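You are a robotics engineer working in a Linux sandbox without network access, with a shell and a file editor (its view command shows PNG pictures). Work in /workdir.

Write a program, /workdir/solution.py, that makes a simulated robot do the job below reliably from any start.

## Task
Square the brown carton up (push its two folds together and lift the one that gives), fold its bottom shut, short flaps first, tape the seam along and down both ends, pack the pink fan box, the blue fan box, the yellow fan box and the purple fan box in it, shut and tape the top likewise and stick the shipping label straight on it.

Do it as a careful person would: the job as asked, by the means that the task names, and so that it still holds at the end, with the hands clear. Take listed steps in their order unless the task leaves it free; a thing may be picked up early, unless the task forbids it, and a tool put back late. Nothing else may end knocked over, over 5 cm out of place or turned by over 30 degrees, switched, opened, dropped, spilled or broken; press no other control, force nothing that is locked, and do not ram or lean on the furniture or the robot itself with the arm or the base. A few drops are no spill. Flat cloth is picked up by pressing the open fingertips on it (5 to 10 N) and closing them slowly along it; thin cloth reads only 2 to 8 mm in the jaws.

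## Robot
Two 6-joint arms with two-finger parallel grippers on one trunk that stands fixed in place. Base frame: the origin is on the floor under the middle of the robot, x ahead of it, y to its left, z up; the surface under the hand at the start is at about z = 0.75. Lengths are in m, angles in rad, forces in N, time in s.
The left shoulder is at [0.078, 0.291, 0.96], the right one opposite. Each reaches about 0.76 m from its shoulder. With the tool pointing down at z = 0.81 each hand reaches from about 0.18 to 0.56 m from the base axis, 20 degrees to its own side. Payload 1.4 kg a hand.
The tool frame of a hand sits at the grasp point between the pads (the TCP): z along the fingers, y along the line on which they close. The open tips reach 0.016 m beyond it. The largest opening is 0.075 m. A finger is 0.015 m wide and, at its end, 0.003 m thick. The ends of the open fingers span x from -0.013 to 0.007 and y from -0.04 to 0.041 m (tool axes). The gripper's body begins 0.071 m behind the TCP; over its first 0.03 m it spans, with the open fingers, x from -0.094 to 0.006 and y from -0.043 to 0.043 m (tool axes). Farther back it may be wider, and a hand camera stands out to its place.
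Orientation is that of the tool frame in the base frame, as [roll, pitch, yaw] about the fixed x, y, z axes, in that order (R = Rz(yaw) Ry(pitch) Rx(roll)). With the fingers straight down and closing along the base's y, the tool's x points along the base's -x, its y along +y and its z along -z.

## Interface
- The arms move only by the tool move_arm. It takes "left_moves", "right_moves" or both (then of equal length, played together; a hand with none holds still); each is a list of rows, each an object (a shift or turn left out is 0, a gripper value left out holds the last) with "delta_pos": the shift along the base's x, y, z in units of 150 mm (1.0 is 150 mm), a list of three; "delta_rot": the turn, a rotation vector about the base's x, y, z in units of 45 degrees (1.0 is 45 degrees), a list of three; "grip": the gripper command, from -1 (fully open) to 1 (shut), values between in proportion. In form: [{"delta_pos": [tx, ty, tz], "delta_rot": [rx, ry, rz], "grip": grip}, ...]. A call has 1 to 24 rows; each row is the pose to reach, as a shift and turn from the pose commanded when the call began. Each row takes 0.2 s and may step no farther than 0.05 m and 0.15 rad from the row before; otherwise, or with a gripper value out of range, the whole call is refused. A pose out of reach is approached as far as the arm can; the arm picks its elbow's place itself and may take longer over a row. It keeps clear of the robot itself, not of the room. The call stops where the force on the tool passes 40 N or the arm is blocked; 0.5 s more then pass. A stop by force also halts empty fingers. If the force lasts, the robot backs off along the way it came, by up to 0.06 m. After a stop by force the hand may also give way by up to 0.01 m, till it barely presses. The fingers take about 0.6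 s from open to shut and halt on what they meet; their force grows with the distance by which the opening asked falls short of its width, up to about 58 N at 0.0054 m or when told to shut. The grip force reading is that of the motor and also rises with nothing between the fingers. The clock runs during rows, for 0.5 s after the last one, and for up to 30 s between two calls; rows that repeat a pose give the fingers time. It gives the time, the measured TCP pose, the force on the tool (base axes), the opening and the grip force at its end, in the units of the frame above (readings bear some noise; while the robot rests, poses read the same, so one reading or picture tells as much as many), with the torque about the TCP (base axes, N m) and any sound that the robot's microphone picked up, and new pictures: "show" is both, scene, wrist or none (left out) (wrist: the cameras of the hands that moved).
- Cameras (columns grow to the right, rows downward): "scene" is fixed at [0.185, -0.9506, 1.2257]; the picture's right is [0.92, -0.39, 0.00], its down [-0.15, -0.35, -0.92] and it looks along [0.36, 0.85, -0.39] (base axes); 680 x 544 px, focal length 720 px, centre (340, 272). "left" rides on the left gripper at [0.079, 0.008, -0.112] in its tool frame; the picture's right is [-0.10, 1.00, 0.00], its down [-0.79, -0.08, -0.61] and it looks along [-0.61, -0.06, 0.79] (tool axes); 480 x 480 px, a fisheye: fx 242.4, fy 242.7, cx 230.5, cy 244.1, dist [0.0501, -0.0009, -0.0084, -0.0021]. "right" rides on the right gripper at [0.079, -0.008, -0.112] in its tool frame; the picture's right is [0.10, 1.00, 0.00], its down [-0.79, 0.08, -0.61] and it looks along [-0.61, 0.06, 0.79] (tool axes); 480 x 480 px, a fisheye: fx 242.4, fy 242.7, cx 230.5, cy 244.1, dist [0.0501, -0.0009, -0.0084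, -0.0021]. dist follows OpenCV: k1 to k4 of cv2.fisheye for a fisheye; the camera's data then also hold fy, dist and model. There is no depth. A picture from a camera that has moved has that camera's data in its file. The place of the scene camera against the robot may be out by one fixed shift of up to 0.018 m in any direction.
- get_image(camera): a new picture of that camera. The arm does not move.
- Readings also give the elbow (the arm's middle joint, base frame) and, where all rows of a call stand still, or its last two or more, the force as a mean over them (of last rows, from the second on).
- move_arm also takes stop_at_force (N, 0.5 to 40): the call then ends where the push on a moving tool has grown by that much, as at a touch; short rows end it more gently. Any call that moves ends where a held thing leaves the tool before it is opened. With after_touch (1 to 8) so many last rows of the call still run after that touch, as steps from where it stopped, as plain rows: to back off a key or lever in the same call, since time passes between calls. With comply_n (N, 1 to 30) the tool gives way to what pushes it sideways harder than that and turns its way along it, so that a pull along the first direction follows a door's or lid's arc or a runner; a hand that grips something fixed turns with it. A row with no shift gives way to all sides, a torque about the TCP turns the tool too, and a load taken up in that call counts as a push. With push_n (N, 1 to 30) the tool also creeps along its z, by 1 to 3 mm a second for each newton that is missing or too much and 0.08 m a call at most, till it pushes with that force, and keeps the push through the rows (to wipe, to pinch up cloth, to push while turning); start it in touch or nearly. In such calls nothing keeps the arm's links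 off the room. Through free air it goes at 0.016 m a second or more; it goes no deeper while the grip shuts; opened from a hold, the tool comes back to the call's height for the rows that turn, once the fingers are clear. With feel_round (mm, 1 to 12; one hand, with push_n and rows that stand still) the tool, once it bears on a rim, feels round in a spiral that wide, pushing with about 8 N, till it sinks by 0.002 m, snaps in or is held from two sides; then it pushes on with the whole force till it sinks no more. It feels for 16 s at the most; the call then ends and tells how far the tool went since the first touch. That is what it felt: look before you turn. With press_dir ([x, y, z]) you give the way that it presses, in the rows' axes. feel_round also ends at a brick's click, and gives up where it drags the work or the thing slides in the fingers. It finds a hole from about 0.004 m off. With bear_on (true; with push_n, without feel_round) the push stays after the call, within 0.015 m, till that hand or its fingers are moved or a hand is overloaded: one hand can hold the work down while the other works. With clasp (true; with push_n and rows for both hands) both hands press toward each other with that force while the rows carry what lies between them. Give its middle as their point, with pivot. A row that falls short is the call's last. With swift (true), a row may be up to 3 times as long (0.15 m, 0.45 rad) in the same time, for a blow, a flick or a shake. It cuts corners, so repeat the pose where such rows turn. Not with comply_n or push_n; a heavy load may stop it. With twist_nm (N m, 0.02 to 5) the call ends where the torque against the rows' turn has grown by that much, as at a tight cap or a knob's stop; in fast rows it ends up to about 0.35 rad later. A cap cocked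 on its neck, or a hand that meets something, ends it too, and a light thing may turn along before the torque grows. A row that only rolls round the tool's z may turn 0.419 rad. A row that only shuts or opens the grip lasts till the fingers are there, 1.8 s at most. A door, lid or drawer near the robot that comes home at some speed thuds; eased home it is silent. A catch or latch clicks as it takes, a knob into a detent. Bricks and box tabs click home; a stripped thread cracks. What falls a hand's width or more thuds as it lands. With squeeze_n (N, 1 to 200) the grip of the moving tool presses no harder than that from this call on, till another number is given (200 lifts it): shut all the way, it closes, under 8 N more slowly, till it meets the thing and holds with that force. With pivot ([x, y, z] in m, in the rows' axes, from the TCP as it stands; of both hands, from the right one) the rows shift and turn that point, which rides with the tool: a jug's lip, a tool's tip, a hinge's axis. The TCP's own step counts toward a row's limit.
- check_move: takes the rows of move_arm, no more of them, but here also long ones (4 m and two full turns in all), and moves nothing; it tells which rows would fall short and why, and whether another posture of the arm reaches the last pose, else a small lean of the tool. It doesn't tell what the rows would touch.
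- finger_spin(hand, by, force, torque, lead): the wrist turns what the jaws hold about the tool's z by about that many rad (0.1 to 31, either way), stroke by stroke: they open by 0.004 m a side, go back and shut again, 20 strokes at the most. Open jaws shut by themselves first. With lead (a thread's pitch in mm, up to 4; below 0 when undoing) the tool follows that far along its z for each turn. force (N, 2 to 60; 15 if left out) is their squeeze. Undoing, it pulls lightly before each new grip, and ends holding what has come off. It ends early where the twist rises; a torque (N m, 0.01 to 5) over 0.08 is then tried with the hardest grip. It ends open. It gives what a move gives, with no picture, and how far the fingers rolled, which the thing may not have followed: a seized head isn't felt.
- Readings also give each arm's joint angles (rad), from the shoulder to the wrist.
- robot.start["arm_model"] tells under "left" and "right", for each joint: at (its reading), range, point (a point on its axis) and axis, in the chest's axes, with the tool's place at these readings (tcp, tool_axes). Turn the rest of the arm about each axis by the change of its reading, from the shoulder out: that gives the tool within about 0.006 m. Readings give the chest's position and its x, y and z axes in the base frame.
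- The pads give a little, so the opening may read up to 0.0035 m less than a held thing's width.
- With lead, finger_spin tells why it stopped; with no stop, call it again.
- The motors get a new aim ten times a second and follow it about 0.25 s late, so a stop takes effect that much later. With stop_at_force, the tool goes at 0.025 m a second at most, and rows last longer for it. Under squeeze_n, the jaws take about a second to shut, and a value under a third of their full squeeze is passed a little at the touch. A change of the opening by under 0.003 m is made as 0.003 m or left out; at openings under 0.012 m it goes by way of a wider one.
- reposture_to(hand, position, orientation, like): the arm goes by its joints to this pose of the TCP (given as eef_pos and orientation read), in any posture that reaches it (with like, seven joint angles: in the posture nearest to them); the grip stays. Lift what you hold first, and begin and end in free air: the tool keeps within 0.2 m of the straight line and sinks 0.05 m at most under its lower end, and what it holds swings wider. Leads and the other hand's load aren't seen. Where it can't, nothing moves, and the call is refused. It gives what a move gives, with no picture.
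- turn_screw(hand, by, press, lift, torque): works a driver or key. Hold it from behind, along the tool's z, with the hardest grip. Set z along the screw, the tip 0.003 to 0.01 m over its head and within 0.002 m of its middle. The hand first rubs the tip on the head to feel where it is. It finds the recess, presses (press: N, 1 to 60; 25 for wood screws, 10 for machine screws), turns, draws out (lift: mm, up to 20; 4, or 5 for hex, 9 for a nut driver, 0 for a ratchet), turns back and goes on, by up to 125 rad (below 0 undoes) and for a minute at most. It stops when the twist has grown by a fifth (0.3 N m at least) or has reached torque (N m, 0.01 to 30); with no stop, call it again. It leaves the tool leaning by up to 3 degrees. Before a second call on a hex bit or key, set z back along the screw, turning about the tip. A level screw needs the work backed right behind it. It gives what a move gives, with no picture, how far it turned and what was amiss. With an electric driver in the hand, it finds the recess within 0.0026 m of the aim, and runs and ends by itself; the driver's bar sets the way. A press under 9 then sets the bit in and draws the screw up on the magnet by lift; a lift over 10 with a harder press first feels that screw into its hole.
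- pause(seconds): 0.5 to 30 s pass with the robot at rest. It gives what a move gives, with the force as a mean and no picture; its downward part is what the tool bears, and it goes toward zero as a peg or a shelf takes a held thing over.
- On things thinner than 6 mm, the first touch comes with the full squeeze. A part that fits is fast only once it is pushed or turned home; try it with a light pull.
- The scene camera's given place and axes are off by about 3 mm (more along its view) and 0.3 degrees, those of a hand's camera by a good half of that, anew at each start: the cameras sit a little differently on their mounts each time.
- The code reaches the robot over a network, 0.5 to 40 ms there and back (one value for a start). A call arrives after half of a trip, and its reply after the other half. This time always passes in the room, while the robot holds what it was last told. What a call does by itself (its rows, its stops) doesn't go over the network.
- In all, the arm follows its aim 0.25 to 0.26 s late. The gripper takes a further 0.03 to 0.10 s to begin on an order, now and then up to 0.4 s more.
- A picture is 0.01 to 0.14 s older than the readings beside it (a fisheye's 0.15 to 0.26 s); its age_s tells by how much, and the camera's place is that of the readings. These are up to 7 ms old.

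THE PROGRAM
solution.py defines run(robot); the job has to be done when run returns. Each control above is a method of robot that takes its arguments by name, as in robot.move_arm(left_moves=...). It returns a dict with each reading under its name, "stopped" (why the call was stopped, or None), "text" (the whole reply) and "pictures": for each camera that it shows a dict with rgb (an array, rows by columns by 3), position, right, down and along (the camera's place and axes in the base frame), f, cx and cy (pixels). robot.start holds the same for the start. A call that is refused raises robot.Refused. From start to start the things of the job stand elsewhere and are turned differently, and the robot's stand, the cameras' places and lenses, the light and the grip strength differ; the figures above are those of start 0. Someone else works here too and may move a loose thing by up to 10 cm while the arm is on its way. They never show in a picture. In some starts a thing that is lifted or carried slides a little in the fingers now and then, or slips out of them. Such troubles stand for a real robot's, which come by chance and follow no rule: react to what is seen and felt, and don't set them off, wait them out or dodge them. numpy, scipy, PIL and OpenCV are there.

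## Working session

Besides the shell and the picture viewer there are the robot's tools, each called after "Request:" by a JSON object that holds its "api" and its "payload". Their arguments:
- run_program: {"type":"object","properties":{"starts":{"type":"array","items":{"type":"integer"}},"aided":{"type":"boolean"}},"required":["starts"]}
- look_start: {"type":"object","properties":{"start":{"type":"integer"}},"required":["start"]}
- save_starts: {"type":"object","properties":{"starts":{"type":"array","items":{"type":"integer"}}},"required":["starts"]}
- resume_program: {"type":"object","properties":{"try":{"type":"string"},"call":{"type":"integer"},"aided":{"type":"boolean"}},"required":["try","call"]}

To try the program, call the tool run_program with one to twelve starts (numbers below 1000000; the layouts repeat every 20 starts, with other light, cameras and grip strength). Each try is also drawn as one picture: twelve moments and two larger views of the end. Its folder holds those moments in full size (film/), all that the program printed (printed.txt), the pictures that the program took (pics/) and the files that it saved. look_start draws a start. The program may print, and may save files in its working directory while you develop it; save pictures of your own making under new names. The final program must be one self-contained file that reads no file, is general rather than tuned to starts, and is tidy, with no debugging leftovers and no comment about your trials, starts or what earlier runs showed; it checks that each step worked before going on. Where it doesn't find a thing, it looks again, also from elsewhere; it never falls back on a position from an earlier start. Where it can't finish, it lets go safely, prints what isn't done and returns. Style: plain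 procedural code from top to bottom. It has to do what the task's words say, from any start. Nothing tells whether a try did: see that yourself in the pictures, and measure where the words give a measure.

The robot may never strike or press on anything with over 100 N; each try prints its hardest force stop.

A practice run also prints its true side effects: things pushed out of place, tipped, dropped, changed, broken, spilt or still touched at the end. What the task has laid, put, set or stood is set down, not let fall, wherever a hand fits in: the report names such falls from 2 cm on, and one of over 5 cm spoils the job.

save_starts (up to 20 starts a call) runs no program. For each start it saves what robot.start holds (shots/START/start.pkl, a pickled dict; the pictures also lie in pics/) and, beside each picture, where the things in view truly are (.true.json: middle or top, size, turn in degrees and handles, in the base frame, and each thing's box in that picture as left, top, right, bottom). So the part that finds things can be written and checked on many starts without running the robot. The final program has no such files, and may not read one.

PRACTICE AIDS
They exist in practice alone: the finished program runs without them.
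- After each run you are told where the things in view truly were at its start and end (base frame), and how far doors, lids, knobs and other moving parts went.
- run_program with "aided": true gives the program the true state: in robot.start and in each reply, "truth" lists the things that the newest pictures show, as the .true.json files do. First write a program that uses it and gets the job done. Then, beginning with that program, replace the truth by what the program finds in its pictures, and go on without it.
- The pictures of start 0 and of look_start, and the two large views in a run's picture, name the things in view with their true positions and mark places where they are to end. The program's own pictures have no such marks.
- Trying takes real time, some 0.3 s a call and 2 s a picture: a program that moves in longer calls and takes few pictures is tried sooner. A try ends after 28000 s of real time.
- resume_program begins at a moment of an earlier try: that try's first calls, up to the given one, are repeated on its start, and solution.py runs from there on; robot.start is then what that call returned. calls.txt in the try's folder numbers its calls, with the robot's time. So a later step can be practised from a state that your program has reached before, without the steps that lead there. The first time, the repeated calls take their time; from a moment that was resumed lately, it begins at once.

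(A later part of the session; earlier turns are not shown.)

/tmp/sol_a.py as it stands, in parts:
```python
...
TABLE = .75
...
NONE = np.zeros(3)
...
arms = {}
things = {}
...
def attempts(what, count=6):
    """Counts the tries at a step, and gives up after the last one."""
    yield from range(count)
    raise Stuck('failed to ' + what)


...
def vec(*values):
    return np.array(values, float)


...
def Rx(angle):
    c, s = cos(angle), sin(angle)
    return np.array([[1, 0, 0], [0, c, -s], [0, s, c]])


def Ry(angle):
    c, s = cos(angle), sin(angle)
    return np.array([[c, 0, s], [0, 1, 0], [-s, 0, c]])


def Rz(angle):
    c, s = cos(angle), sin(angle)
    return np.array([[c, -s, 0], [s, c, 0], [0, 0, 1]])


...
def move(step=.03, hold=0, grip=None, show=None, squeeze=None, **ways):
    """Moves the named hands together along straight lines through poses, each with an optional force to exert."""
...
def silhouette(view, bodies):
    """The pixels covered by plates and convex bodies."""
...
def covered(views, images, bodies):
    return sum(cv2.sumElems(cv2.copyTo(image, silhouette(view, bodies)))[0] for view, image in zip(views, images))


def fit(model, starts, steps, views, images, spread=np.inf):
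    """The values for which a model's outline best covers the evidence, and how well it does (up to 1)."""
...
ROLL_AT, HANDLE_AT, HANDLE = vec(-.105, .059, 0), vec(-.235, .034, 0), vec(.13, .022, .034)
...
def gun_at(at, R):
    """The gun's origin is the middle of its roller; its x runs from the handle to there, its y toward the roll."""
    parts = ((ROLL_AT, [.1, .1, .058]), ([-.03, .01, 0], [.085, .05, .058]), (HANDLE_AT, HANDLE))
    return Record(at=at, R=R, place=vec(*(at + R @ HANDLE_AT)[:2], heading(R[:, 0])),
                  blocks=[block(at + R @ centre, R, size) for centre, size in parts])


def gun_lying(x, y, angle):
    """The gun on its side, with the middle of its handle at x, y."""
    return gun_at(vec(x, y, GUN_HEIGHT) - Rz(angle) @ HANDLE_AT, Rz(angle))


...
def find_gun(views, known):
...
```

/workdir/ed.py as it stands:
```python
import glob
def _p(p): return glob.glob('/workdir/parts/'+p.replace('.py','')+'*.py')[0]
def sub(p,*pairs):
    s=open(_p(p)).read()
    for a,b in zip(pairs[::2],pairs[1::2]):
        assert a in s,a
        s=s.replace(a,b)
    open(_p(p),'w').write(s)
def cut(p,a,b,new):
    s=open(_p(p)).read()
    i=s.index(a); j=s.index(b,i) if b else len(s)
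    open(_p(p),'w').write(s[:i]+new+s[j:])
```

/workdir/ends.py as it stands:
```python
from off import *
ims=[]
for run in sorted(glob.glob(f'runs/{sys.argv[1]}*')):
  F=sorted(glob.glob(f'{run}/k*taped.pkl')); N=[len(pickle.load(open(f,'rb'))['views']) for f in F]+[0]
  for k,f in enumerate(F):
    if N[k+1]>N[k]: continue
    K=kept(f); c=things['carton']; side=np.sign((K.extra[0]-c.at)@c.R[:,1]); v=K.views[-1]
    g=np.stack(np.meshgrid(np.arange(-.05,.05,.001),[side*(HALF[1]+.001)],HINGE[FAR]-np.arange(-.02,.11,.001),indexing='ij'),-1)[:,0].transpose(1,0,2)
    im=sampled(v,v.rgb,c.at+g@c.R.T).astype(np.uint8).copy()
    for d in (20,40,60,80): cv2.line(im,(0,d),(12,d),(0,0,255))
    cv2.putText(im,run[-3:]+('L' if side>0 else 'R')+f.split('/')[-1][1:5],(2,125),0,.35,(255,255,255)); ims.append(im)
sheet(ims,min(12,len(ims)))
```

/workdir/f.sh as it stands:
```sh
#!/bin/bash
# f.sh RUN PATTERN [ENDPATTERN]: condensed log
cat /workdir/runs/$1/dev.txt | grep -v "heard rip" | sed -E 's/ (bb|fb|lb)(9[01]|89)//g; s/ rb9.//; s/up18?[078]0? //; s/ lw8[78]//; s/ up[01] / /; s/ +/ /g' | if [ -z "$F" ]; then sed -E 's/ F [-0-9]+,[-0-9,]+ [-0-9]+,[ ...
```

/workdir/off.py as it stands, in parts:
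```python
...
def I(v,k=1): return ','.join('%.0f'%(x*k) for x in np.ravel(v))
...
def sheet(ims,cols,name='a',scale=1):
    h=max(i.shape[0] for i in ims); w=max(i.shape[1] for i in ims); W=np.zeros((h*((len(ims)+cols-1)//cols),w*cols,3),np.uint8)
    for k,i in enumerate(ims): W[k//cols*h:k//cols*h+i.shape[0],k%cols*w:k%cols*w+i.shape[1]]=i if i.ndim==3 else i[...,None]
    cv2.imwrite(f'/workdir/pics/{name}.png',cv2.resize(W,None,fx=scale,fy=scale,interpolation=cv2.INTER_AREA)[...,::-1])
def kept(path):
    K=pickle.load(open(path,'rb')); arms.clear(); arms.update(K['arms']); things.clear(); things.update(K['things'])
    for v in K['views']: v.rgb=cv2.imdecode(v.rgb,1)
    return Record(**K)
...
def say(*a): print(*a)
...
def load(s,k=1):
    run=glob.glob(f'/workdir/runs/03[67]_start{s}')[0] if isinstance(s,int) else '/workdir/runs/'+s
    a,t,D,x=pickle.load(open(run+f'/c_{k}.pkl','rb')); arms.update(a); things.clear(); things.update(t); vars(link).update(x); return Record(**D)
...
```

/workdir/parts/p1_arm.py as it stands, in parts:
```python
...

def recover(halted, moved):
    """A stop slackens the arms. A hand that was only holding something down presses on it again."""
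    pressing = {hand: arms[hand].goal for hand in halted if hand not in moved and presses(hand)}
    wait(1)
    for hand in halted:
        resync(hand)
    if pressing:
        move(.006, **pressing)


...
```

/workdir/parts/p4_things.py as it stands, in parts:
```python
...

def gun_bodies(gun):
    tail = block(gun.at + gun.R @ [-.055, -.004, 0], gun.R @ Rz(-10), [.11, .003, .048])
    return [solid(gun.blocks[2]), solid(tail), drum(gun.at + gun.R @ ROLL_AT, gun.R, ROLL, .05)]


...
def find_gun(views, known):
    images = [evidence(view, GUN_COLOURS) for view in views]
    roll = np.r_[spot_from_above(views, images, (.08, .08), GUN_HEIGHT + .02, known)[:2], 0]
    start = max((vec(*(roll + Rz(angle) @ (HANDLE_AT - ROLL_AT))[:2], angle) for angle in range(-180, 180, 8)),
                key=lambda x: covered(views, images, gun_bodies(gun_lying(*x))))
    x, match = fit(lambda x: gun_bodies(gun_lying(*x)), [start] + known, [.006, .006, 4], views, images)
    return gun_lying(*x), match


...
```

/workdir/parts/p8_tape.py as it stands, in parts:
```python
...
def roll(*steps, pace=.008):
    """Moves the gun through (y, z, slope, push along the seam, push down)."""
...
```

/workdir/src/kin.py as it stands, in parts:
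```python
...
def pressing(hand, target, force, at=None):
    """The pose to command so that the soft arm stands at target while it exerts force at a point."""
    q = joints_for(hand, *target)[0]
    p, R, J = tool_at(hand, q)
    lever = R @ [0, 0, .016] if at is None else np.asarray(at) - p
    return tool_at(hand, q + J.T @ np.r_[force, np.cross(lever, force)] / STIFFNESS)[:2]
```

View /workdir/pics/a.png

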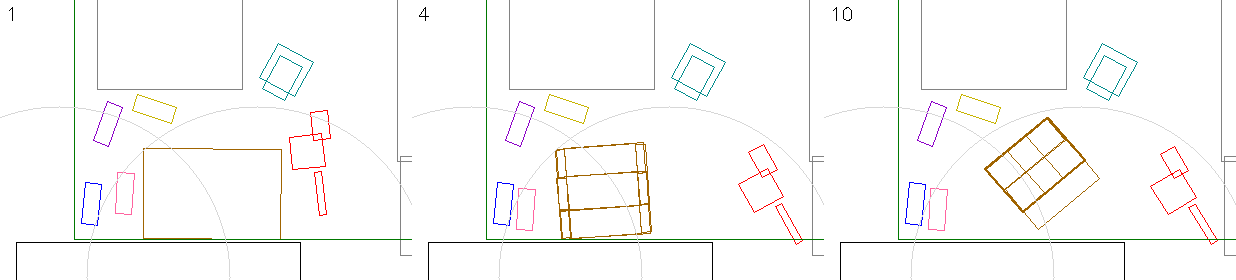

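```bash
cd /workdir; F=1 W=170 ./f.sh 075_start228 "#273 TROUBLE" "#402 TROUBLE" | grep -v "^#[0-9]* -1[34]"
```

```text
#273 TROUBLE failed to make the tape stick seal:1894 tape_seam:1843 roll_on_end:1799
#283 down gun 217,-559,30 -0,-0,2 0,-0,-3
#287 again gun 1 0.86 3,-0,3
#297 seen 445,-16,887 y57 s87 41,90,47,90 0.76 C 434,-67,905 y-248/0 up164 fb45 F 0,0,-1 1,-1,-1
#298 again pink 1 0.81 0,9,6
#299 again blue 1 0.87 -37,4,-2
#301 again blue 2 0.70 2,0,0
#302 again yellow 1 0.71 5,0,1
#303 again purple 1 0.79 3,1,3
#304 again gun 1 0.00 305,49,-213
#306 again gun 2 0.68 -1,1,-0
#306 turn 39.0 (0, 0)
#306 clasp 22 ((-60, -40, -45), '0,0,20') ((165, 34, 0), '0,0,20') 0.002
#312 [1] 0.5 39 21,21,1 -12,-4,-5 C 410,1,886 y80/0 fb45 lw92 F 5,6,0 -3,-6,2
#313 [1] 7.0 27 17,9,2 -27,9,-5 C 402,1,887 y72/0 fb45 lw92 F 11,7,-2 -9,-8,-1
#322 seen 413,-1,887 y75 s92 41,90,47,90 0.97 C 401,-6,886 y75/0 fb45 lw92 F 0,0,-0 -1,-1,-1
#322 turn 39.0 (0, 0)
#322 clasp 34 ((-60, -55, 0), '0,-35,20') ((150, 34, 0), '0,-35,20') 0.002
#326 [1] 0.5 3 0,1,-1 -2,-2,1 C 401,-7,887 y75/0 fb45 lw92 F 1,2,1 -2,-1,-1
#327 [1] 7.0 2 -0,1,-2 -0,-1,1 C 402,-7,886 y75/0 fb45 lw92 F 2,8,-1 -2,-8,1
#328 [2] 7.0 3 -2,2,-13 2,-2,-7 C 401,-6,904 y75/-8 up172 old fb45 lw92 F 2,8,-2 -2,-8,-2
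#329 [3, 4, 5, 6] 7.0 3 2,4,-8 4,-3,-3 C 376,-116,907 y33/-7 up173 old fb45 lw92 F 6,5,-0 -4,-4,0
#330 [7] 7.0 3 3,1,1 0,-1,2 C 376,-117,886 y32/0 old fb45 lw92 F 5,5,0 -6,-4,0
#339 seen 399,-162,887 y41 s90 41,90,47,90 0.94 C 383,-168,886 y42/0 fb45 lw90 F 1,0,1 0,0,0
#339 fold left (0.02, (25, 8), (-45, -36), -90) 56
#339 fold right (0.03, (42, 42), (-15, -15), 150) 45
#347 0 100 d5,4,-13 d-1,-1,0 C 397,-148,886 y40/0 bb-4 fb54 F 2,-2,2 -0,-0,1
#348 0 80 d-13,11,-13 d6,-3,3 C 401,-146,886 y41/0 bb12 fb53 F -2,3,2 -2,-1,-1
#349 0 80 d-21,13,-12 d9,-4,5 C 402,-146,886 y42/0 bb22 fb52 F -2,1,6 -1,-0,0
#350 0 80 d-17,13,-10 d9,-4,5 C 402,-146,886 y42/0 bb26 fb52 F -3,2,6 0,-0,1
#351 0 80 d-12,13,-7 d8,-4,4 C 404,-144,886 y42/0 bb30 fb50 F -2,1,6 0,0,0
#352 0 80 d-5,13,-2 d4,-2,1 C 406,-144,886 y42/0 bb30 fb50 F -3,2,7 -1,-0,-0
#353 0 87 d1,13,3 d1,0,-0 C 406,-144,886 y42/0 bb30 fb50 F -5,5,9 0,-0,1
#355 0 100 d9,11,7 d-2,2,-1 C 408,-142,886 y42/0 bb30 bt7 fb52 F -1,-0,22 -1,-0,-0
#356 0 86 d4,12,5 d3,-4,-5 C 408,-142,886 y42/0 bb30 bt6 fb52 F -2,1,21 1,-0,2
#357 0 80 d5,12,5 d0,-5,-12 C 406,-144,886 y42/0 bb30 bt6 fb52 F -0,1,21 1,-0,1
#358 0 80 d7,11,7 d-3,-5,-6 C 406,-144,886 y42/0 bb30 bt6 fb52 F -0,0,22 -0,-0,3
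#359 0 83 d12,12,3 d-0,-5,1 C 410,-140,886 y42/0 bb30 bt6 fb53 F -0,2,21 -1,-2,9
#363 3 161 d20,11,2 d3,-5,8 C 412,-138,886 y42/0 bb30 bt6 fb54 ft-5 F 1,0,21 -1,-2,13
#367 3 200 d28,12,-0 d6,-5,15 C 416,-134,885 y42/0 up179 bb30 bt14 fb56 ft-5 F 0,0,21 -1,-2,17
#368 spread d63,31,-48 d-7,-1,7 C 391,-138,886 y49/0 bb-28 fb81 ft-5 lb109 lw90 F 3,6,3 -4,-4,19
#369 straddle d63,32,-47 d-13,-2,1 C 384,-144,886 y51/0 bb-21 bt-5 ft-5 lb115 rb100 F 9,4,11 -3,-5,17
#370 alone d42,34,-48 d0,1,-2 C 366,-156,886 y49/0 bb-21 bt-8 ft-5 lb115 rb100 F 4,3,11 -2,0,-2
#378 seen 381,-150,887 y48 s90 90,90,90,90 0.98 C 366,-158,886 y49/0 bb-21 bt-8 ft-5 lb115 rb100 F 3,2,11 0,1,0
#382 again gun 1 0.82 -1,-3,-0
#385 pick gun 1,-0,-0 -0,-1,1 39
#392 lean 14 13,1,1 0.96 h-1,-4,10
#402 TROUBLE failed to make the tape stick seal:1894 tape_seam:1843 roll_on_end:1799
```

```bash
cd /workdir; cat parts/p7_flaps.py; sed -n 1,80p parts/p5_carton.py; grep -n "def to_work" -A28 parts/p6_clasp.py
```

```text
# ---------------------------------------------------------------- the flaps

CREASE = (.38, .23, .38, .23)
STRADDLE = .04
PAST_LEVEL = (115, 135, 153)


def folding_pose(side, way, angle, along, lean, pitch, twist):
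    """Fingertips that push an upper flap inward (way 1) or outward (-1) at this angle, with the force that it takes."""
    carton = things['carton']
    middle, facing, _ = carton.plates[side]
    depth = np.interp(angle, [30, 110], [.022, .04 if side in (LEFT, RIGHT) else .022])
    flap, finger = Ry(-angle), Ry(-way * max(way * angle, -lean))
    tip = vec(0, along, HINGE[side]) + flap[:, 2] * FLAP + finger @ [.005 * way, 0, -depth]
    effort = ([0, 55], [0, 1]) if carton.upper[side] < -25 else ([0, 15, 45], [0, 1.3, 1])
    force = CREASE[side] / (FLAP - depth) * np.interp(way * (angle - carton.upper[side]), *effort)
    push = -way * force / (finger[:, 0] @ flap[:, 0]) * facing @ finger[:, 0]
    return middle + facing @ tip, facing @ Ry(way * lean) @ Rx(pitch) @ Rz(twist) @ DOWN, push


def folding_option(hand, side, end, along, leans, pitches, twist, blocks, beyond=()):
    """A way to bend an upper flap to an angle and perhaps on through further ones. It starts above the flap's edge."""
    start = min(things['carton'].upper[side], 85)
    way = np.sign(end - start)
    poses = [folding_pose(side, way, angle, along, *[np.interp(way * angle, [20, 90], pair) for pair in (leans, pitches)], twist)
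             for angle in np.r_[np.linspace(start, end, 7), beyond]]
    poses.insert(0, shifted(poses[0], things['carton'].R @ OUTWARD[side] * .022 * way))
    poses.insert(0, shifted(poses[0], -.04 * poses[0][1][:, 2]))
    return option(hand, poses, blocks, along=along, pitch=pitches[1], bonus=leans[0] / 5000 - abs(along) / 20,
                  hold=(along, leans, pitches, twist),  # dev
                  )


def short_flap_options(hand, beyond):
    side, carton = LEFT if hand == 'left' else RIGHT, things['carton']
    blocks = obstacles('carton') + [carton.plates[4 + 2 * FAR], shifted(carton.plates[4 + 2 * NEAR], -.012 * UP)]
    s = SIDE[hand]
    leans = ((20, 5), (28, 16)) if hand == 'left' else ((20, 5), (10, 5), (5, 0))
    for lean, first, last, twist in product(leans, (8, -8, -25, 25), (8, 16, 0, -10), (-90, -115)):
        yield folding_option(hand, side, 95, s * .042, lean, (s * first, s * last), s * twist, blocks, beyond)


def reach_flaps(*choices):
    for choice in choices: say('fold', choice.hand, choice.hold, I(choice.room, 1000))  # dev
    take_places(*choices)
    move(.015, **{choice.hand: choice.poses[1] for choice in choices})
    settle(*[choice.hand for choice in choices])


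def fold(**ways):
    """Takes flaps round, pushing harder where one lags. A hand that is not named takes up the level part of the push."""
    effort = dict.fromkeys(ways, 1)
    backing = {hand: arms[hand].goal for hand in HANDS if hand not in ways}
    for row in zip(*ways.values()):
        for _ in range(4):
            goals = {hand: (p, R, force * effort[hand]) for hand, (p, R, force) in zip(ways, row)}
            level = sum(force for _, _, force in goals.values()) * [1, 1, 0]
            if not move(.012, **goals, **{hand: (p, R, force * UP - level) for hand, (p, R, force) in backing.items()}):
                raise Stuck('a flap is jammed')
            short = {hand: (p - pose(hand)[0]) @ force / max(np.linalg.norm(force), 1) for hand, (p, _, force) in goals.items()}
            effort = {hand: np.clip(effort[hand] + 25 * short[hand], .8, 2) for hand in ways}
            if max(short.values()) < .005:
                break
        lag(_, I(list(effort.values()), 100))  # dev
        if max(map(abs, short.values())) > .027:
            raise Stuck('a flap does not follow the fingers')


def leave_flaps(*choices):
    ways = {hand: [(*arms[hand].goal[:2], arms[hand].goal[2] * UP)] * 3 for hand in HANDS}
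    move(.015, **{**ways, **{choice.hand: [choice.poses[n][:2] for n in (8, 6, 0)] for choice in choices}})
    lag('out')  # dev


def set_flaps(angles):
    update_carton(upper=[angles.get(side, angle) for side, angle in enumerate(things['carton'].upper)])


def fold_short_flaps():
    """Folds both short flaps in at once, so that the carton stays put, and so far that they spring back to level."""
    plan = best_of(pairings(*[short_flap_options(hand, PAST_LEVEL) for hand in HANDS]), 'fold the short flaps')
    reach_flaps(plan.left, plan.right)
    fold(left=plan.left.poses[2:], right=plan.right.poses[2:])
    wait(10)
    leave_flaps(plan.left, plan.right)
    set_flaps({LEFT: 90, RIGHT: 90})


def long_flap_plan():
    blocks = obstacles('carton')
    far = [folding_option('left', FAR, 90, along, (lean, 8), (pitch, -36), -90, blocks)
           for along, lean, pitch in product((.02, .035), (25, 15), (-30, -45, -55))]
    near = [folding_option('right', NEAR, 90, along, (first, lean), (pitch, pitch), twist, blocks)
            for along, lean, pitch, twist in product((.01, .03), (42, 35), (0, -15, -30), (180, 150))
            for first in ((lean,) if things['carton'].upper[NEAR] > -25 else (30, 20, 10))]
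    return best_of(pairings(far, near), 'fold the long flaps')


def straddle(plan):
    """The left hand, which holds the far flap, spreads its fingers over the seam and frees the right hand."""
    carton = things['carton']
    R = carton.R @ Rx(plan.left.pitch) @ Rz(-90) @ DOWN
    finger = carton.at + carton.R @ [STRADDLE / 2, plan.left.along, HINGE[FAR] + .005]
    tipped = turned(carton.R[:, 1] * .25) @ R
    opening = STRADDLE + np.clip((pose('left')[0] - finger) @ carton.R[:, 0] - .01, 0, .015)
    move(.012, grip={'left': opening}, hold=2, left=(finger - tipped[:, 1] * opening / 2, tipped, -7 * UP))
    lag('spread')  # dev
    move(.012, left=(finger - R[:, 1] * opening / 2, R, -15 * UP))
    lag('straddle')  # dev
    move(.015, right=[plan.right.poses[-1][:2], shifted(plan.right.poses[-1][:2], carton.R @ [-.03, -.03, .05])])
    set_flaps({FAR: 90, NEAR: 90})
    lag('alone')  # dev


def fold_long_flaps():
    """While the far flap is folded, the right hand backs the carton straight opposite, or else it would spin."""
    plan = long_flap_plan()
    reach_flaps(plan.left, plan.right)
    opposite = things['carton'].R @ [0, plan.left.along + plan.right.along - .005, -.028]
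    move(.012, right=[shifted(at, opposite) for at in plan.right.poses[1:3]])
    fold(left=plan.left.poses[2:])
    move(.015, left=[(*plan.left.poses[-1][:2], -16 * UP)] * 2,
         right=[shifted(plan.right.poses[1], opposite), plan.right.poses[1]])
    fold(right=plan.right.poses[2:])
    straddle(plan)


def short_bottom():
    to_work()
    fold_short_flaps()
    see_carton(flaps=(FAR, NEAR), shears=True)
    to_work(5)


def shut_top():
    """The right short flap comes to lie on a box and cannot be creased further, so the right hand keeps it down."""
    see_carton(flaps=(FAR, NEAR))
    to_work(6)
    long = long_flap_plan()
    short = best_of(pairings(short_flap_options('left', PAST_LEVEL), short_flap_options('right', ())), 'fold the short flaps')
    carton = things['carton']
    flaps = [carton_at(carton.at, carton.R, upper=[angle] * 4).plates[4 + 2 * FAR] for angle in range(0, 91, 10)]
    blocks = obstacles('carton') + flaps + [carton.plates[4 + 2 * NEAR]]
    props = [option('right', [folding_pose(RIGHT, 1, 96, short.right.along, lean, pitch, twist)] * 9, blocks,
                    bonus=-np.hypot(lean, pitch) / 5000,
                    hold=(lean, pitch, twist),  # dev
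                    )
             for lean, pitch, twist in product((5, 15, 25, 35), (0, -12, 12, 24), (115, 150, 180))]
    props = [pair.right for pair in pairings([short.left], props) if pair.room > .005]
    prop = best_of(pairings([long.left], props), 'hold the short flap down').right
    say('prop', prop.hold, I(prop.room, 1000))  # dev
    reach_flaps(short.left, short.right)
    fold(left=short.left.poses[2:9], right=short.right.poses[2:])
    move(.012, right=(*prop.poses[0][:2], -16 * UP))
    lag('prop')  # dev
    fold(left=short.left.poses[9:])
    wait(10)
    leave_flaps(short.left)
    set_flaps({LEFT: 90, RIGHT: 90})
    reach_flaps(long.left)
    fold(left=long.left.poses[2:])
    move(.015, left=(*long.left.poses[-1][:2], -16 * UP), right=prop.poses[0][:2])
    set_flaps({FAR: 90})
    move(.015, right=shifted(prop.poses[0][:2], .03 * UP))
    lag('free')  # dev
    reach_flaps(long.right)
    fold(right=long.right.poses[2:])
    straddle(long)
# ---------------------------------------------------------------- the carton: its shape, and finding it

HALF = vec(.087, .122, .05)
FLAP = .086
HINGE = (.051, .047, .051, .047)
FAR, LEFT, NEAR, RIGHT = range(4)
OVERBEND = 135
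OUTWARD = [Rz(90 * side)[:, 0].round() for side in range(4)]


def carton_at(at, R, shear=90, upper=(0, 0, 0, 0), lower=(0, 0, 0, 0)):
    """The opened carton: y runs along its length, z through it. Flap angles count inward from straight."""
    shape = np.array([[sin(shear), -cos(shear), 0], [0, 1, 0]]) * HALF[:2, None]
    posts = np.array([(1, -1), (1, 1), (-1, 1), (-1, -1), (1, -1)]) @ shape
    walls, flaps = [], []
    for side, (a, b) in enumerate(zip(posts, posts[1:])):
        middle, width, facing = at + R @ (a + b) / 2, np.linalg.norm(b - a), R @ Rz(heading(b - a) - 90)
        walls.append(block(middle, facing, [.004, width, 2 * HINGE[side]]))
        for end, angle in ((facing, upper[side]), (facing @ Rx(180), lower[side])):
            flaps.append(block(middle + end @ (HINGE[side] * UP + Ry(-angle)[:, 2] * FLAP / 2), end @ Ry(-angle),
                               [.004, width - .004, FLAP]))
    return Record(at=at, R=R, angle=heading(R[:, 1]) - 90, shear=shear, upper=list(upper), lower=list(lower),
                  plates=walls + flaps, blocks=walls + flaps)


def update_carton(**changes):
    known = {name: getattr(things['carton'], name) for name in ('at', 'R', 'shear', 'upper', 'lower')}
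    things['carton'] = carton_at(**{**known, **changes})
    return things['carton']


def on_table(carton, x, y, R, **changes):
    """The carton with these axes, resting on the table at x, y."""
    state = {'shear': carton.shear, 'upper': carton.upper, 'lower': carton.lower, **changes}
    lowest = min(centre[2] - abs(axes[2]) @ half for centre, axes, half in carton_at(NONE, R, **state).plates)
    return carton_at(vec(x, y, TABLE - lowest), R, **state)


def find_carton(known, views, flaps=(), shears=False):
    """Fits the carton's place on the table, and if asked its shear and the angles of some upper flaps."""
    flaps = list(flaps)
    leaflet = [solid(things['leaflet'].blocks[0])]
    images = [evidence(view, ['brown']) for view in views]
    images = [np.where(silhouette(view, leaflet) & (image < 0), 2 * image, image) for view, image in zip(views, images)]

    def model(x):
        upper = np.array(known.upper, float)
        upper[flaps] = x[4:]
        return on_table(known, x[0], x[1], Rz(x[2]) @ known.R, shear=x[3], upper=upper)

    start = [*known.at[:2], 0, known.shear] + [known.upper[side] for side in flaps]
    x, match = fit(lambda x: [plate(p) for p in model(x).plates], [start], [.012, .012, 6, 10 * shears] + [12] * len(flaps),
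                   views, images, vec(.05, .05, 20, 20, *[20] * len(flaps)))
    return model(x), match


def carton_shows(flaps=(), shears=False, others=()):
    """Looks at the carton and notes how it stands. Gives the views if it is about as expected or like one of the others."""
    carton, views = things['carton'], []
    points = corners_of(block(carton.at, carton.R, [.18, .25, .2]))
    for _ in range(2):
        views = look_around(points, 60, look_around(points, 35, views))
        keep('carton', views, (flaps, shears))  # dev
        seen, match = find_carton(carton, views, flaps, shears)
        for other in others if match < .85 else ():
            seen, match = max((seen, match), find_carton(other, views, flaps, shears), key=lambda found: found[1])
        note('seen', I(seen.at, 1000), 'y%.0f s%.0f' % (seen.angle, seen.shear), I(seen.upper), '%.2f' % match)  # dev
        if match > .6:
            things['carton'] = seen
            return views
    return []


def see_carton(**doubts):
    views = carton_shows(**doubts)
    if not views:
        raise Stuck('the carton does not stand as it should')
    return views


112:def to_work(slack=3):
113-    """Brings the upright carton to where it is worked on, unless it stands about right."""
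114-    for tries in attempts('bring the carton into place', 5):
115-        carton = things['carton']
116-        if max(np.linalg.norm(carton.at[:2] - link.work[:2]) / .006, abs(carton.angle - link.work[2])) < slack + tries ** 2 / 2:
117-            return
118-        turn_carton([LEFT, FAR], 0, link.work[2] + vec(1, 4, 8, 14)[:max(2, 4 - tries)])
119-
120-
121-def top_height():
122-    """Feels how high the carton is in its middle, down to a little under its rim."""
123-    carton = things['carton']
124-    probes = [option('right', [(vec(*carton.at[:2], TABLE + z), Rz(yaw) @ Ry(-lean) @ DOWN) for z in (.21, .15)],
125-                     obstacles('carton')) for yaw, lean in product((0, 30), (10, 20))]
126-    rest('left')
127-    above, below = best_of(probes, 'feel into the carton').poses
128-    travel('right', above, opening=.002)
129-    settle('right')
130-    move(.01, right=below)
131-    height = pose('right')[0][2] - TABLE
132-    say('top', I(height, 1000), I(felt('right')))  # dev
133-    move(right=above)
134-    return height
135-
136-
137-def flip():
138-    """Rolls the carton over in two steps. Its outline hardly shows which side is open, so a finger makes sure."""
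139-    for _ in attempts('turn the carton over', 10):
140-        carton = things['carton']
```

```bash
cd /workdir; F=1 W=170 ./f.sh 075_start230 "== 12" "== 13" | cut -c1-150; python3 ends.py 075
```

```text
#619 == 12 seal t=1228
#627 seen 406,-167,803 y39 s91 90,90,90,90 0.99 C 390,-168,802 y-141/0 old bt90 ft90 lt90 rt90 F 1,3,18 -1,-0,-0
#631 again gun 1 0.80 0,-1,-0
#635 pick gun -0,-1,-0 0,-0,-0 39
#638 STOP stopped in row 1 (right hand): the held thing left the tool; the commanded pose is now the measured one
#640 STOP stopped in row 20 (left hand): the arm was blocked (hand on something outside); the commanded pose is now the measured one
#643 again gun 1 0.77 -46,-57,5
#645 again gun 2 0.69 -51,-51,1
#648 again gun 1 0.80 -1,-1,-0
#653 pick gun -0,0,-2 0,-0,-1 28
#660 lean 14 13,0,0 0.99 h-1,-9,13
#661 -145,-52,87,0,0 h-1,-11,13 d-2,-0,2 d-1,1,4 C 393,-171,802 y-142/0 old bt73 ft80 lt90 rt90 F -0,-0,2 0,-1,-3
#662 -136,-52,87,0,0 h-1,-11,13 d-2,-0,2 d-1,-5,2 C 393,-171,802 y-142/0 old bt73 ft80 lt90 rt90 F -0,-0,2 2,-2,-4
#663 -136,-52,87,6,0 h-1,-11,12 d-1,1,2 d0,-2,5 C 393,-171,802 y-142/0 old bt74 ft81 lt90 rt90 F -1,1,4 3,-7,-4
#664 -136,-12,87,6,-0 h-1,-11,12 d2,1,2 d1,-1,-0 C 392,-170,802 y-142/0 old bt74 ft81 lt90 rt90 F -1,2,5 4,-5,-6
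#665 -112,12,70,0,3 h-3,-10,12 d-1,2,0 d2,1,11 C 392,-170,802 y-142/0 old bt81 ft81 lt90 rt90 F -1,-0,1 1,-0,2
#666 -102,12,73,0,9 h-2,-12,11 d-0,6,-2 d1,-3,4 C 392,-170,802 y-142/0 old bt86 ft86 lt90 rt90 F -0,0,1 -0,-1,5
#666 hold ('10', -140, 68, 60, '86') 36
#667 off d2,11,-7 d1,-3,5 C 392,-170,802 y-142/0 old bt87 ft86 lt90 rt90 F 2,-0,-0 1,-1,5
#673 116,12,38,0,7 h-7,-7,12 d1,9,1 d-1,-2,-2 C 392,-170,802 y-142/0 old bt88 ft87 lt90 rt90 F 2,-2,13 0,-2,4
#674 140,-20,36,0,0 h-8,-6,12 d2,10,1 d3,2,3 C 392,-170,802 y-142/0 old bt88 ft87 lt90 rt90 F 1,-1,13 -0,-1,-3
#675 136,-20,36,0,0 h-8,-5,13 d2,10,1 d1,5,1 C 392,-170,802 y-142/0 old bt88 ft87 lt90 rt90 F 1,-0,12 -1,0,-4
#676 136,-20,36,-6,0 h-6,-6,13 d-1,10,1 d1,-2,1 C 392,-170,802 y-142/0 old bt88 ft87 lt90 rt90 F 1,-1,13 -4,4,-4
#677 136,-52,36,-6,2 h-6,-6,13 d-1,10,2 d-0,-4,-3 C 392,-170,802 y-142/0 old bt88 ft87 lt90 rt90 F -0,-1,14 -3,3,-4
#678 heard snap, rip
#678 136,-52,45,-4,1 h-6,-6,13 d2,9,2 d0,-2,-4 C 392,-170,802 y-142/0 old bt88 ft87 lt90 rt90 F 1,-0,14 -2,3,-5
#679 heard snap
#679 137,-52,55,-4,1 h-5,-8,13 d-1,10,1 d-1,1,-3 C 392,-170,802 y-142/0 old bt88 ft87 lt90 rt90 F -1,-1,13 -3,4,-4
#680 140,-52,62,-4,1 h-3,-8,13 d2,10,1 d-0,2,-0 C 392,-170,802 y-142/0 old bt88 ft87 lt90 rt90 F 0,0,14 -4,3,-3
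#681 152,-52,36,0,0 h-7,-5,11 d2,10,1 d-0,2,2 C 392,-170,802 y-142/0 old bt88 ft87 lt90 rt90 F 1,-0,14 0,-1,-4
#683 free d0,13,-9 d1,3,-1 C 392,-170,802 y-142/0 old bt88 ft87 lt90 rt90 F -0,-0,0 1,1,-4
#688 down gun 238,-586,34 -1,2,0 -1,1,-3
#692 again gun 1 0.80 0,0,2
#700 seen 410,-174,803 y38 s91 90,90,90,90 0.90 C 394,-174,802 y-142/0 bt88 ft87 lt90 rt90 F 0,-0,-1 -1,0,0
#701 tape seam 100
#703 tape left 100
#705 tape right 100
#705 == 13 put_gun_back t=1402
```

View /workdir/pics/a.png

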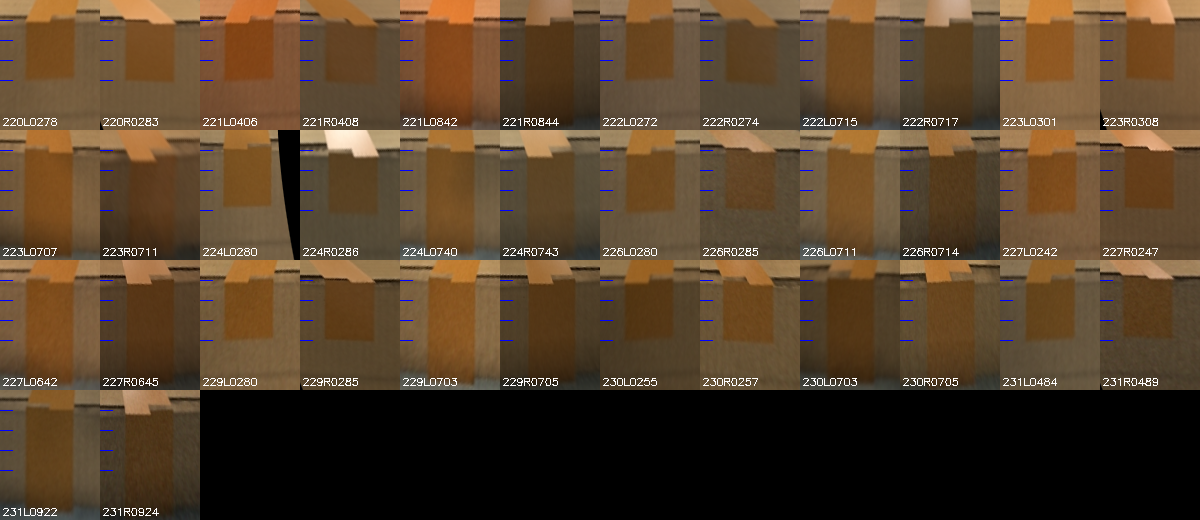

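```bash
cd /workdir; python3 - <<'E'
from ed import *
sub('p1', '''def recover(halted, moved):
    """A stop slackens the arms. A hand that was only holding something down presses on it again."""''', '''def press(hand, p, R, force):
    """Leans on a spot. Where the robot takes that for a blockage and stops, it is tried again more gently."""
    for tries in attempts('press with the %s hand' % hand, 3):
        if move(.008 if tries else .012, **{hand: (p, R, force * (1 - tries / 6))}):
            return


def recover(halted, moved):
    """A stop slackens the arms. A hand that was only holding something down presses on it again."""''',
'''    if pressing:
        move(.006, **pressing)
''', '''    for hand, goal in pressing.items():
        press(hand, *goal)
''')
E
cat > e7.py <<'E'
from off import *
import os
for run in sorted(glob.glob('runs/0[67]*_start*')):
    if not os.path.exists(run+'/log.pkl'): continue
    L=pickle.load(open(run+'/log.pkl','rb'))
    for i,r in enumerate(L):
        if r.get('stopped') and 'left the tool' in r['stopped'] and r['step'] in('seal','ready_table','put_gun_back','make_room'):
            T=None
            for s in L[i+2:i+9]:
                for t in s.get('truth') or []:
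                    if t['name']=='red tape gun': T=t
            print(run[5:],r['step'],r['call'],I(r['right_eef_pos'],1000),T and (I(T['centre'],1000),T['yaw'],T.get('tilt'),I(T['handles'][0],1000)))
E
python3 e7.py; ls runs/074_start200/k06[34]*gun.pkl runs/075_start225/k020*gun.pkl runs/066_start110/k04[12]*gun.pkl runs/*_start169/k02[23]*gun.pkl
```

```text
066_start107 seal 446 267,-500,839 ('289,-473,779', 33.0, 0, '220,-538,779')
066_start110 seal 413 542,-433,1064 None
066_start119 make_room 81 519,-138,862 None
068_start136 seal 208 330,-587,940 ('383,-589,779', 38.0, 0, '321,-661,779')
069_start120 make_room 58 287,-446,997 ('413,-459,779', 5.0, 0, '321,-483,779')
069_start120 seal 468 283,-647,865 ('305,-615,779', 30.0, 0, '233,-677,779')
069_start147 seal 459 570,-352,1109 None
072_start169 seal 225 518,-303,1178 None
073_start183 seal 670 259,-538,850 ('281,-516,779', 29.0, 0, '208,-577,779')
073_start185 seal 755 443,-608,926 ('575,-647,779', 49.0, 0, '527,-729,779')
073_start198 ready_table 93 518,-503,866 ('532,-483,779', 30.0, 0, '460,-545,779')
074_start200 seal 637 447,-557,992 None
075_start225 seal 200 513,-446,1101 None
075_start226 seal 648 275,-596,854 ('305,-562,779', 30.0, 0, '233,-624,779')
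075_start230 ready_table 91 442,-452,852 ('459,-460,779', -2.0, 0, '365,-475,779')
075_start230 seal 638 283,-520,851 ('290,-516,779', 33.0, 0, '221,-582,779')
runs/066_start110/k0417_gun.pkl
runs/066_start110/k0419_gun.pkl
runs/072_start169/k0229_gun.pkl
runs/072_start169/k0231_gun.pkl
runs/072_start169/k0233_gun.pkl
runs/072_start169/k0235_gun.pkl
runs/074_start200/k0632_gun.pkl
runs/074_start200/k0641_gun.pkl
runs/074_start200/k0643_gun.pkl
runs/075_start225/k0204_gun.pkl
runs/075_start225/k0206_gun.pkl
```

```bash
cd /workdir; rm -f pics/a.png; cat > e7.py <<'E'
from off import *
ims=[]
for f in ['066_start110/k0419','072_start169/k0231','074_start200/k0643','075_start225/k0206']+[x[5:-8] for x in sorted(glob.glob('runs/069_start147/k046*_gun.pkl'))[1:2]]:
    K=kept(f'runs/{f}_gun.pkl'); t=K.T['red tape gun']; print(f,{k:v for k,v in t.items() if k!='name'}, I(things['label'].place*[1000,1000,1]), things['table'].left, things['table'].near)
    ims+=[v.rgb for v in K.views[:2]]
sheet(ims[0::2]+ims[1::2],5,scale=.62)
E
python3 e7.py
```

```text
066_start110/k0419 {'centre': [0.461, -0.494, 0.989], 'size': [0.307, 0.125, 0.058], 'yaw': 82.0, 'tilt': 75, 'foot_top_z': [0.843, 1.136], 'handles': [[0.457, -0.559, 1.059]], 'call': 412} 736,-308,-29 0.36000000000000076 0.2550000000000001
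072_start169/k0231 {'centre': [0.368, -0.487, 0.908], 'size': [0.307, 0.125, 0.058], 'yaw': 105.0, 'tilt': 44, 'foot_top_z': [0.78, 1.037], 'handles': [[0.402, -0.557, 0.964]], 'call': 224} 675,-320,-30 0.3100000000000007 0.18500000000000003
074_start200/k0643 {'centre': [0.302, -0.594, 0.844], 'size': [0.307, 0.125, 0.058], 'yaw': 32.0, 'tilt': 1, 'foot_top_z': [0.814, 0.874], 'handles': [[0.233, -0.659, 0.843]], 'call': 636} 666,-376,-28 0.25500000000000067 0.17500000000000002
075_start225/k0206 {'centre': [0.455, -0.502, 1.017], 'size': [0.307, 0.125, 0.058], 'yaw': 104.0, 'tilt': 67, 'foot_top_z': [0.859, 1.175], 'handles': [[0.478, -0.552, 1.095]], 'call': 199} 800,-402,-21 0.21000000000000063 0.29000000000000015
069_start147/k0464 {'centre': [0.412, -0.129, 1.311], 'size': [0.307, 0.125, 0.058], 'yaw': -49.0, 'tilt': 115, 'foot_top_z': [1.154, 1.467], 'handles': [[0.37, -0.066, 1.368]], 'call': 458} 705,-300,5 0.3150000000000007 0.24000000000000007
```

View /workdir/pics/a.png

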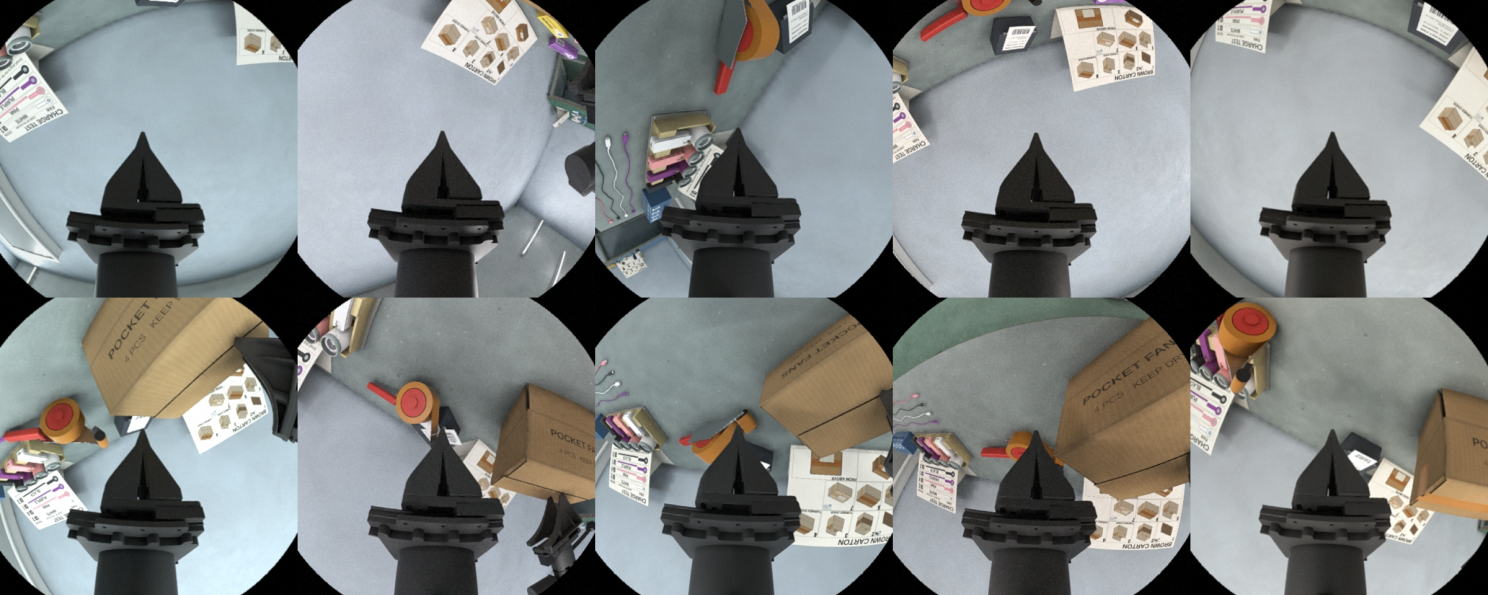

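```bash
cd /workdir; rm -f pics/a.png; python3 - <<'E'
from ed import *
sub('p4', '''def gun_bodies(gun):''', '''def gun_fallen(x, y, angle, pitch, tilt):
    """The gun as a fall may leave it, leaning or upside down on the rim of its roll, whose middle is over x, y."""
    R = Rz(angle) @ Ry(-pitch) @ Rx(-tilt)
    return gun_at(vec(x, y, TABLE - np.vstack(gun_bodies(gun_at(NONE, R)))[:, 2].min()) - R @ ROLL_AT * [1, 1, 0], R)


def gun_bodies(gun):''',
'''    return gun_lying(*x), match
''', '''    gun = gun_lying(*x)
    if len(views) > 1 and known and np.linalg.norm(x[:2] - known[0][:2]) > .015 or known and things['gun'].R[2, 2] < 1:
        starts = [max((vec(*roll[:2], angle, *posture) for angle in range(-180, 180, 8)),
                      key=lambda x: covered(views, images, gun_bodies(gun_fallen(*x)))) for posture in ((15, 0), (20, 90))]
        x, fallen_match = fit(lambda x: gun_bodies(gun_fallen(*x)), starts, [.01, .01, 6, 6, 12], views, images)
        say('fallen', I(x * [1000, 1000, 1, 1, 1]), I([match, fallen_match], 100), I([covered(views, images, gun_bodies(g)) for g in (gun, gun_fallen(*x))]))  # dev
        if covered(views, images, gun_bodies(gun_fallen(*x))) > 1.15 * covered(views, images, gun_bodies(gun)):
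            return gun_fallen(*x), fallen_match
    return gun, match
''')
E
cat > e7.py <<'E'
from off import *
ims=[]
for f in ['066_start110/k0419','072_start169/k0231','072_start169/k0233','074_start200/k0643','075_start225/k0206','075_start230/k0645','075_start220/k0400','075_start228/k0306']+[x[5:-8] for x in sorted(glob.glob('runs/074_start200/k06[67]*_gun.pkl'))]:
    K=kept(f'runs/{f}_gun.pkl'); t0=time.time(); known=things['gun'].place+[.03,0,0]
    g,m=find_gun(K.views,[known]); print(f,len(K.views),I(g.place*[1000,1000,1]),I(g.blocks[2][0],1000),'%.2f %.1fs'%(m,time.time()-t0))
    if len(ims)<10:
      for v in K.views[-2:]:
        im=v.rgb.copy(); s=silhouette(v,gun_bodies(g)); im[cv2.morphologyEx(s,cv2.MORPH_GRADIENT,np.ones((2,2)))>0]=(0,255,255); ims.append(im)
sheet(ims[0::2]+ims[1::2],5,scale=.62)
for run in ('066_start110','072_start169','074_start200'):
    L=pickle.load(open(f'runs/{run}/log.pkl','rb'))
    print([(r['call'],t['centre'],t['yaw'],t['tilt'],t['handles']) for r in L for t in r.get('truth') or [] if t['name']=='red tape gun'][-1])
E
python3 e7.py
```

```text
fallen 521,-458,73,22,73 71,77 3428,4089
066_start110/k0419 2 489,-584,73 489,-584,789 0.77 0.5s
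fallen 640,-450,-124,15,24 38,65 1411,1560
072_start169/k0231 2 736,-545,114 736,-545,779 0.38 0.4s
fallen 631,-441,-153,16,14 44,66 3443,3672
072_start169/k0233 3 742,-554,116 742,-554,779 0.44 0.7s
fallen 631,-475,-174,8,-0 57,58 3628,4015
074_start200/k0643 2 777,-449,-180 777,-449,779 0.57 0.5s
fallen 599,-447,108,16,53 77,70 4007,3821
075_start225/k0206 2 660,-566,99 660,-566,779 0.77 0.6s
fallen 332,-491,36,1,1 69,70 17630,17723
075_start230/k0645 2 239,-585,34 239,-585,779 0.69 0.5s
fallen 314,-577,34,9,24 74,79 4634,4736
075_start220/k0400 2 221,-669,32 221,-669,779 0.74 0.5s
fallen 309,-465,34,9,30 67,74 5614,5823
075_start228/k0306 2 220,-557,33 220,-557,779 0.67 0.4s
074_start200/k0660 1 712,-503,158 712,-503,779 0.89 0.2s
fallen 566,-465,111,20,98 35,60 2734,4737
074_start200/k0662 2 610,-588,111 610,-588,785 0.60 0.5s
fallen 573,-470,108,20,102 36,55 7805,11523
074_start200/k0664 3 608,-596,108 608,-596,786 0.55 0.5s
fallen 595,-464,103,15,139 34,38 12635,15221
074_start200/k0666 4 605,-595,103 605,-595,786 0.38 0.7s
fallen 573,-470,106,20,99 23,34 10294,15261
074_start200/k0668 5 605,-596,106 605,-596,786 0.34 0.7s
(429, [0.503, -0.504, 0.799], 73.0, 90, [[0.476, -0.594, 0.782]])
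(373, [0.665, -0.473, 0.802], 122.0, 50, [[0.724, -0.546, 0.786]])
(782, [0.593, -0.498, 0.796], 112.0, 90, [[0.628, -0.582, 0.768]])
```

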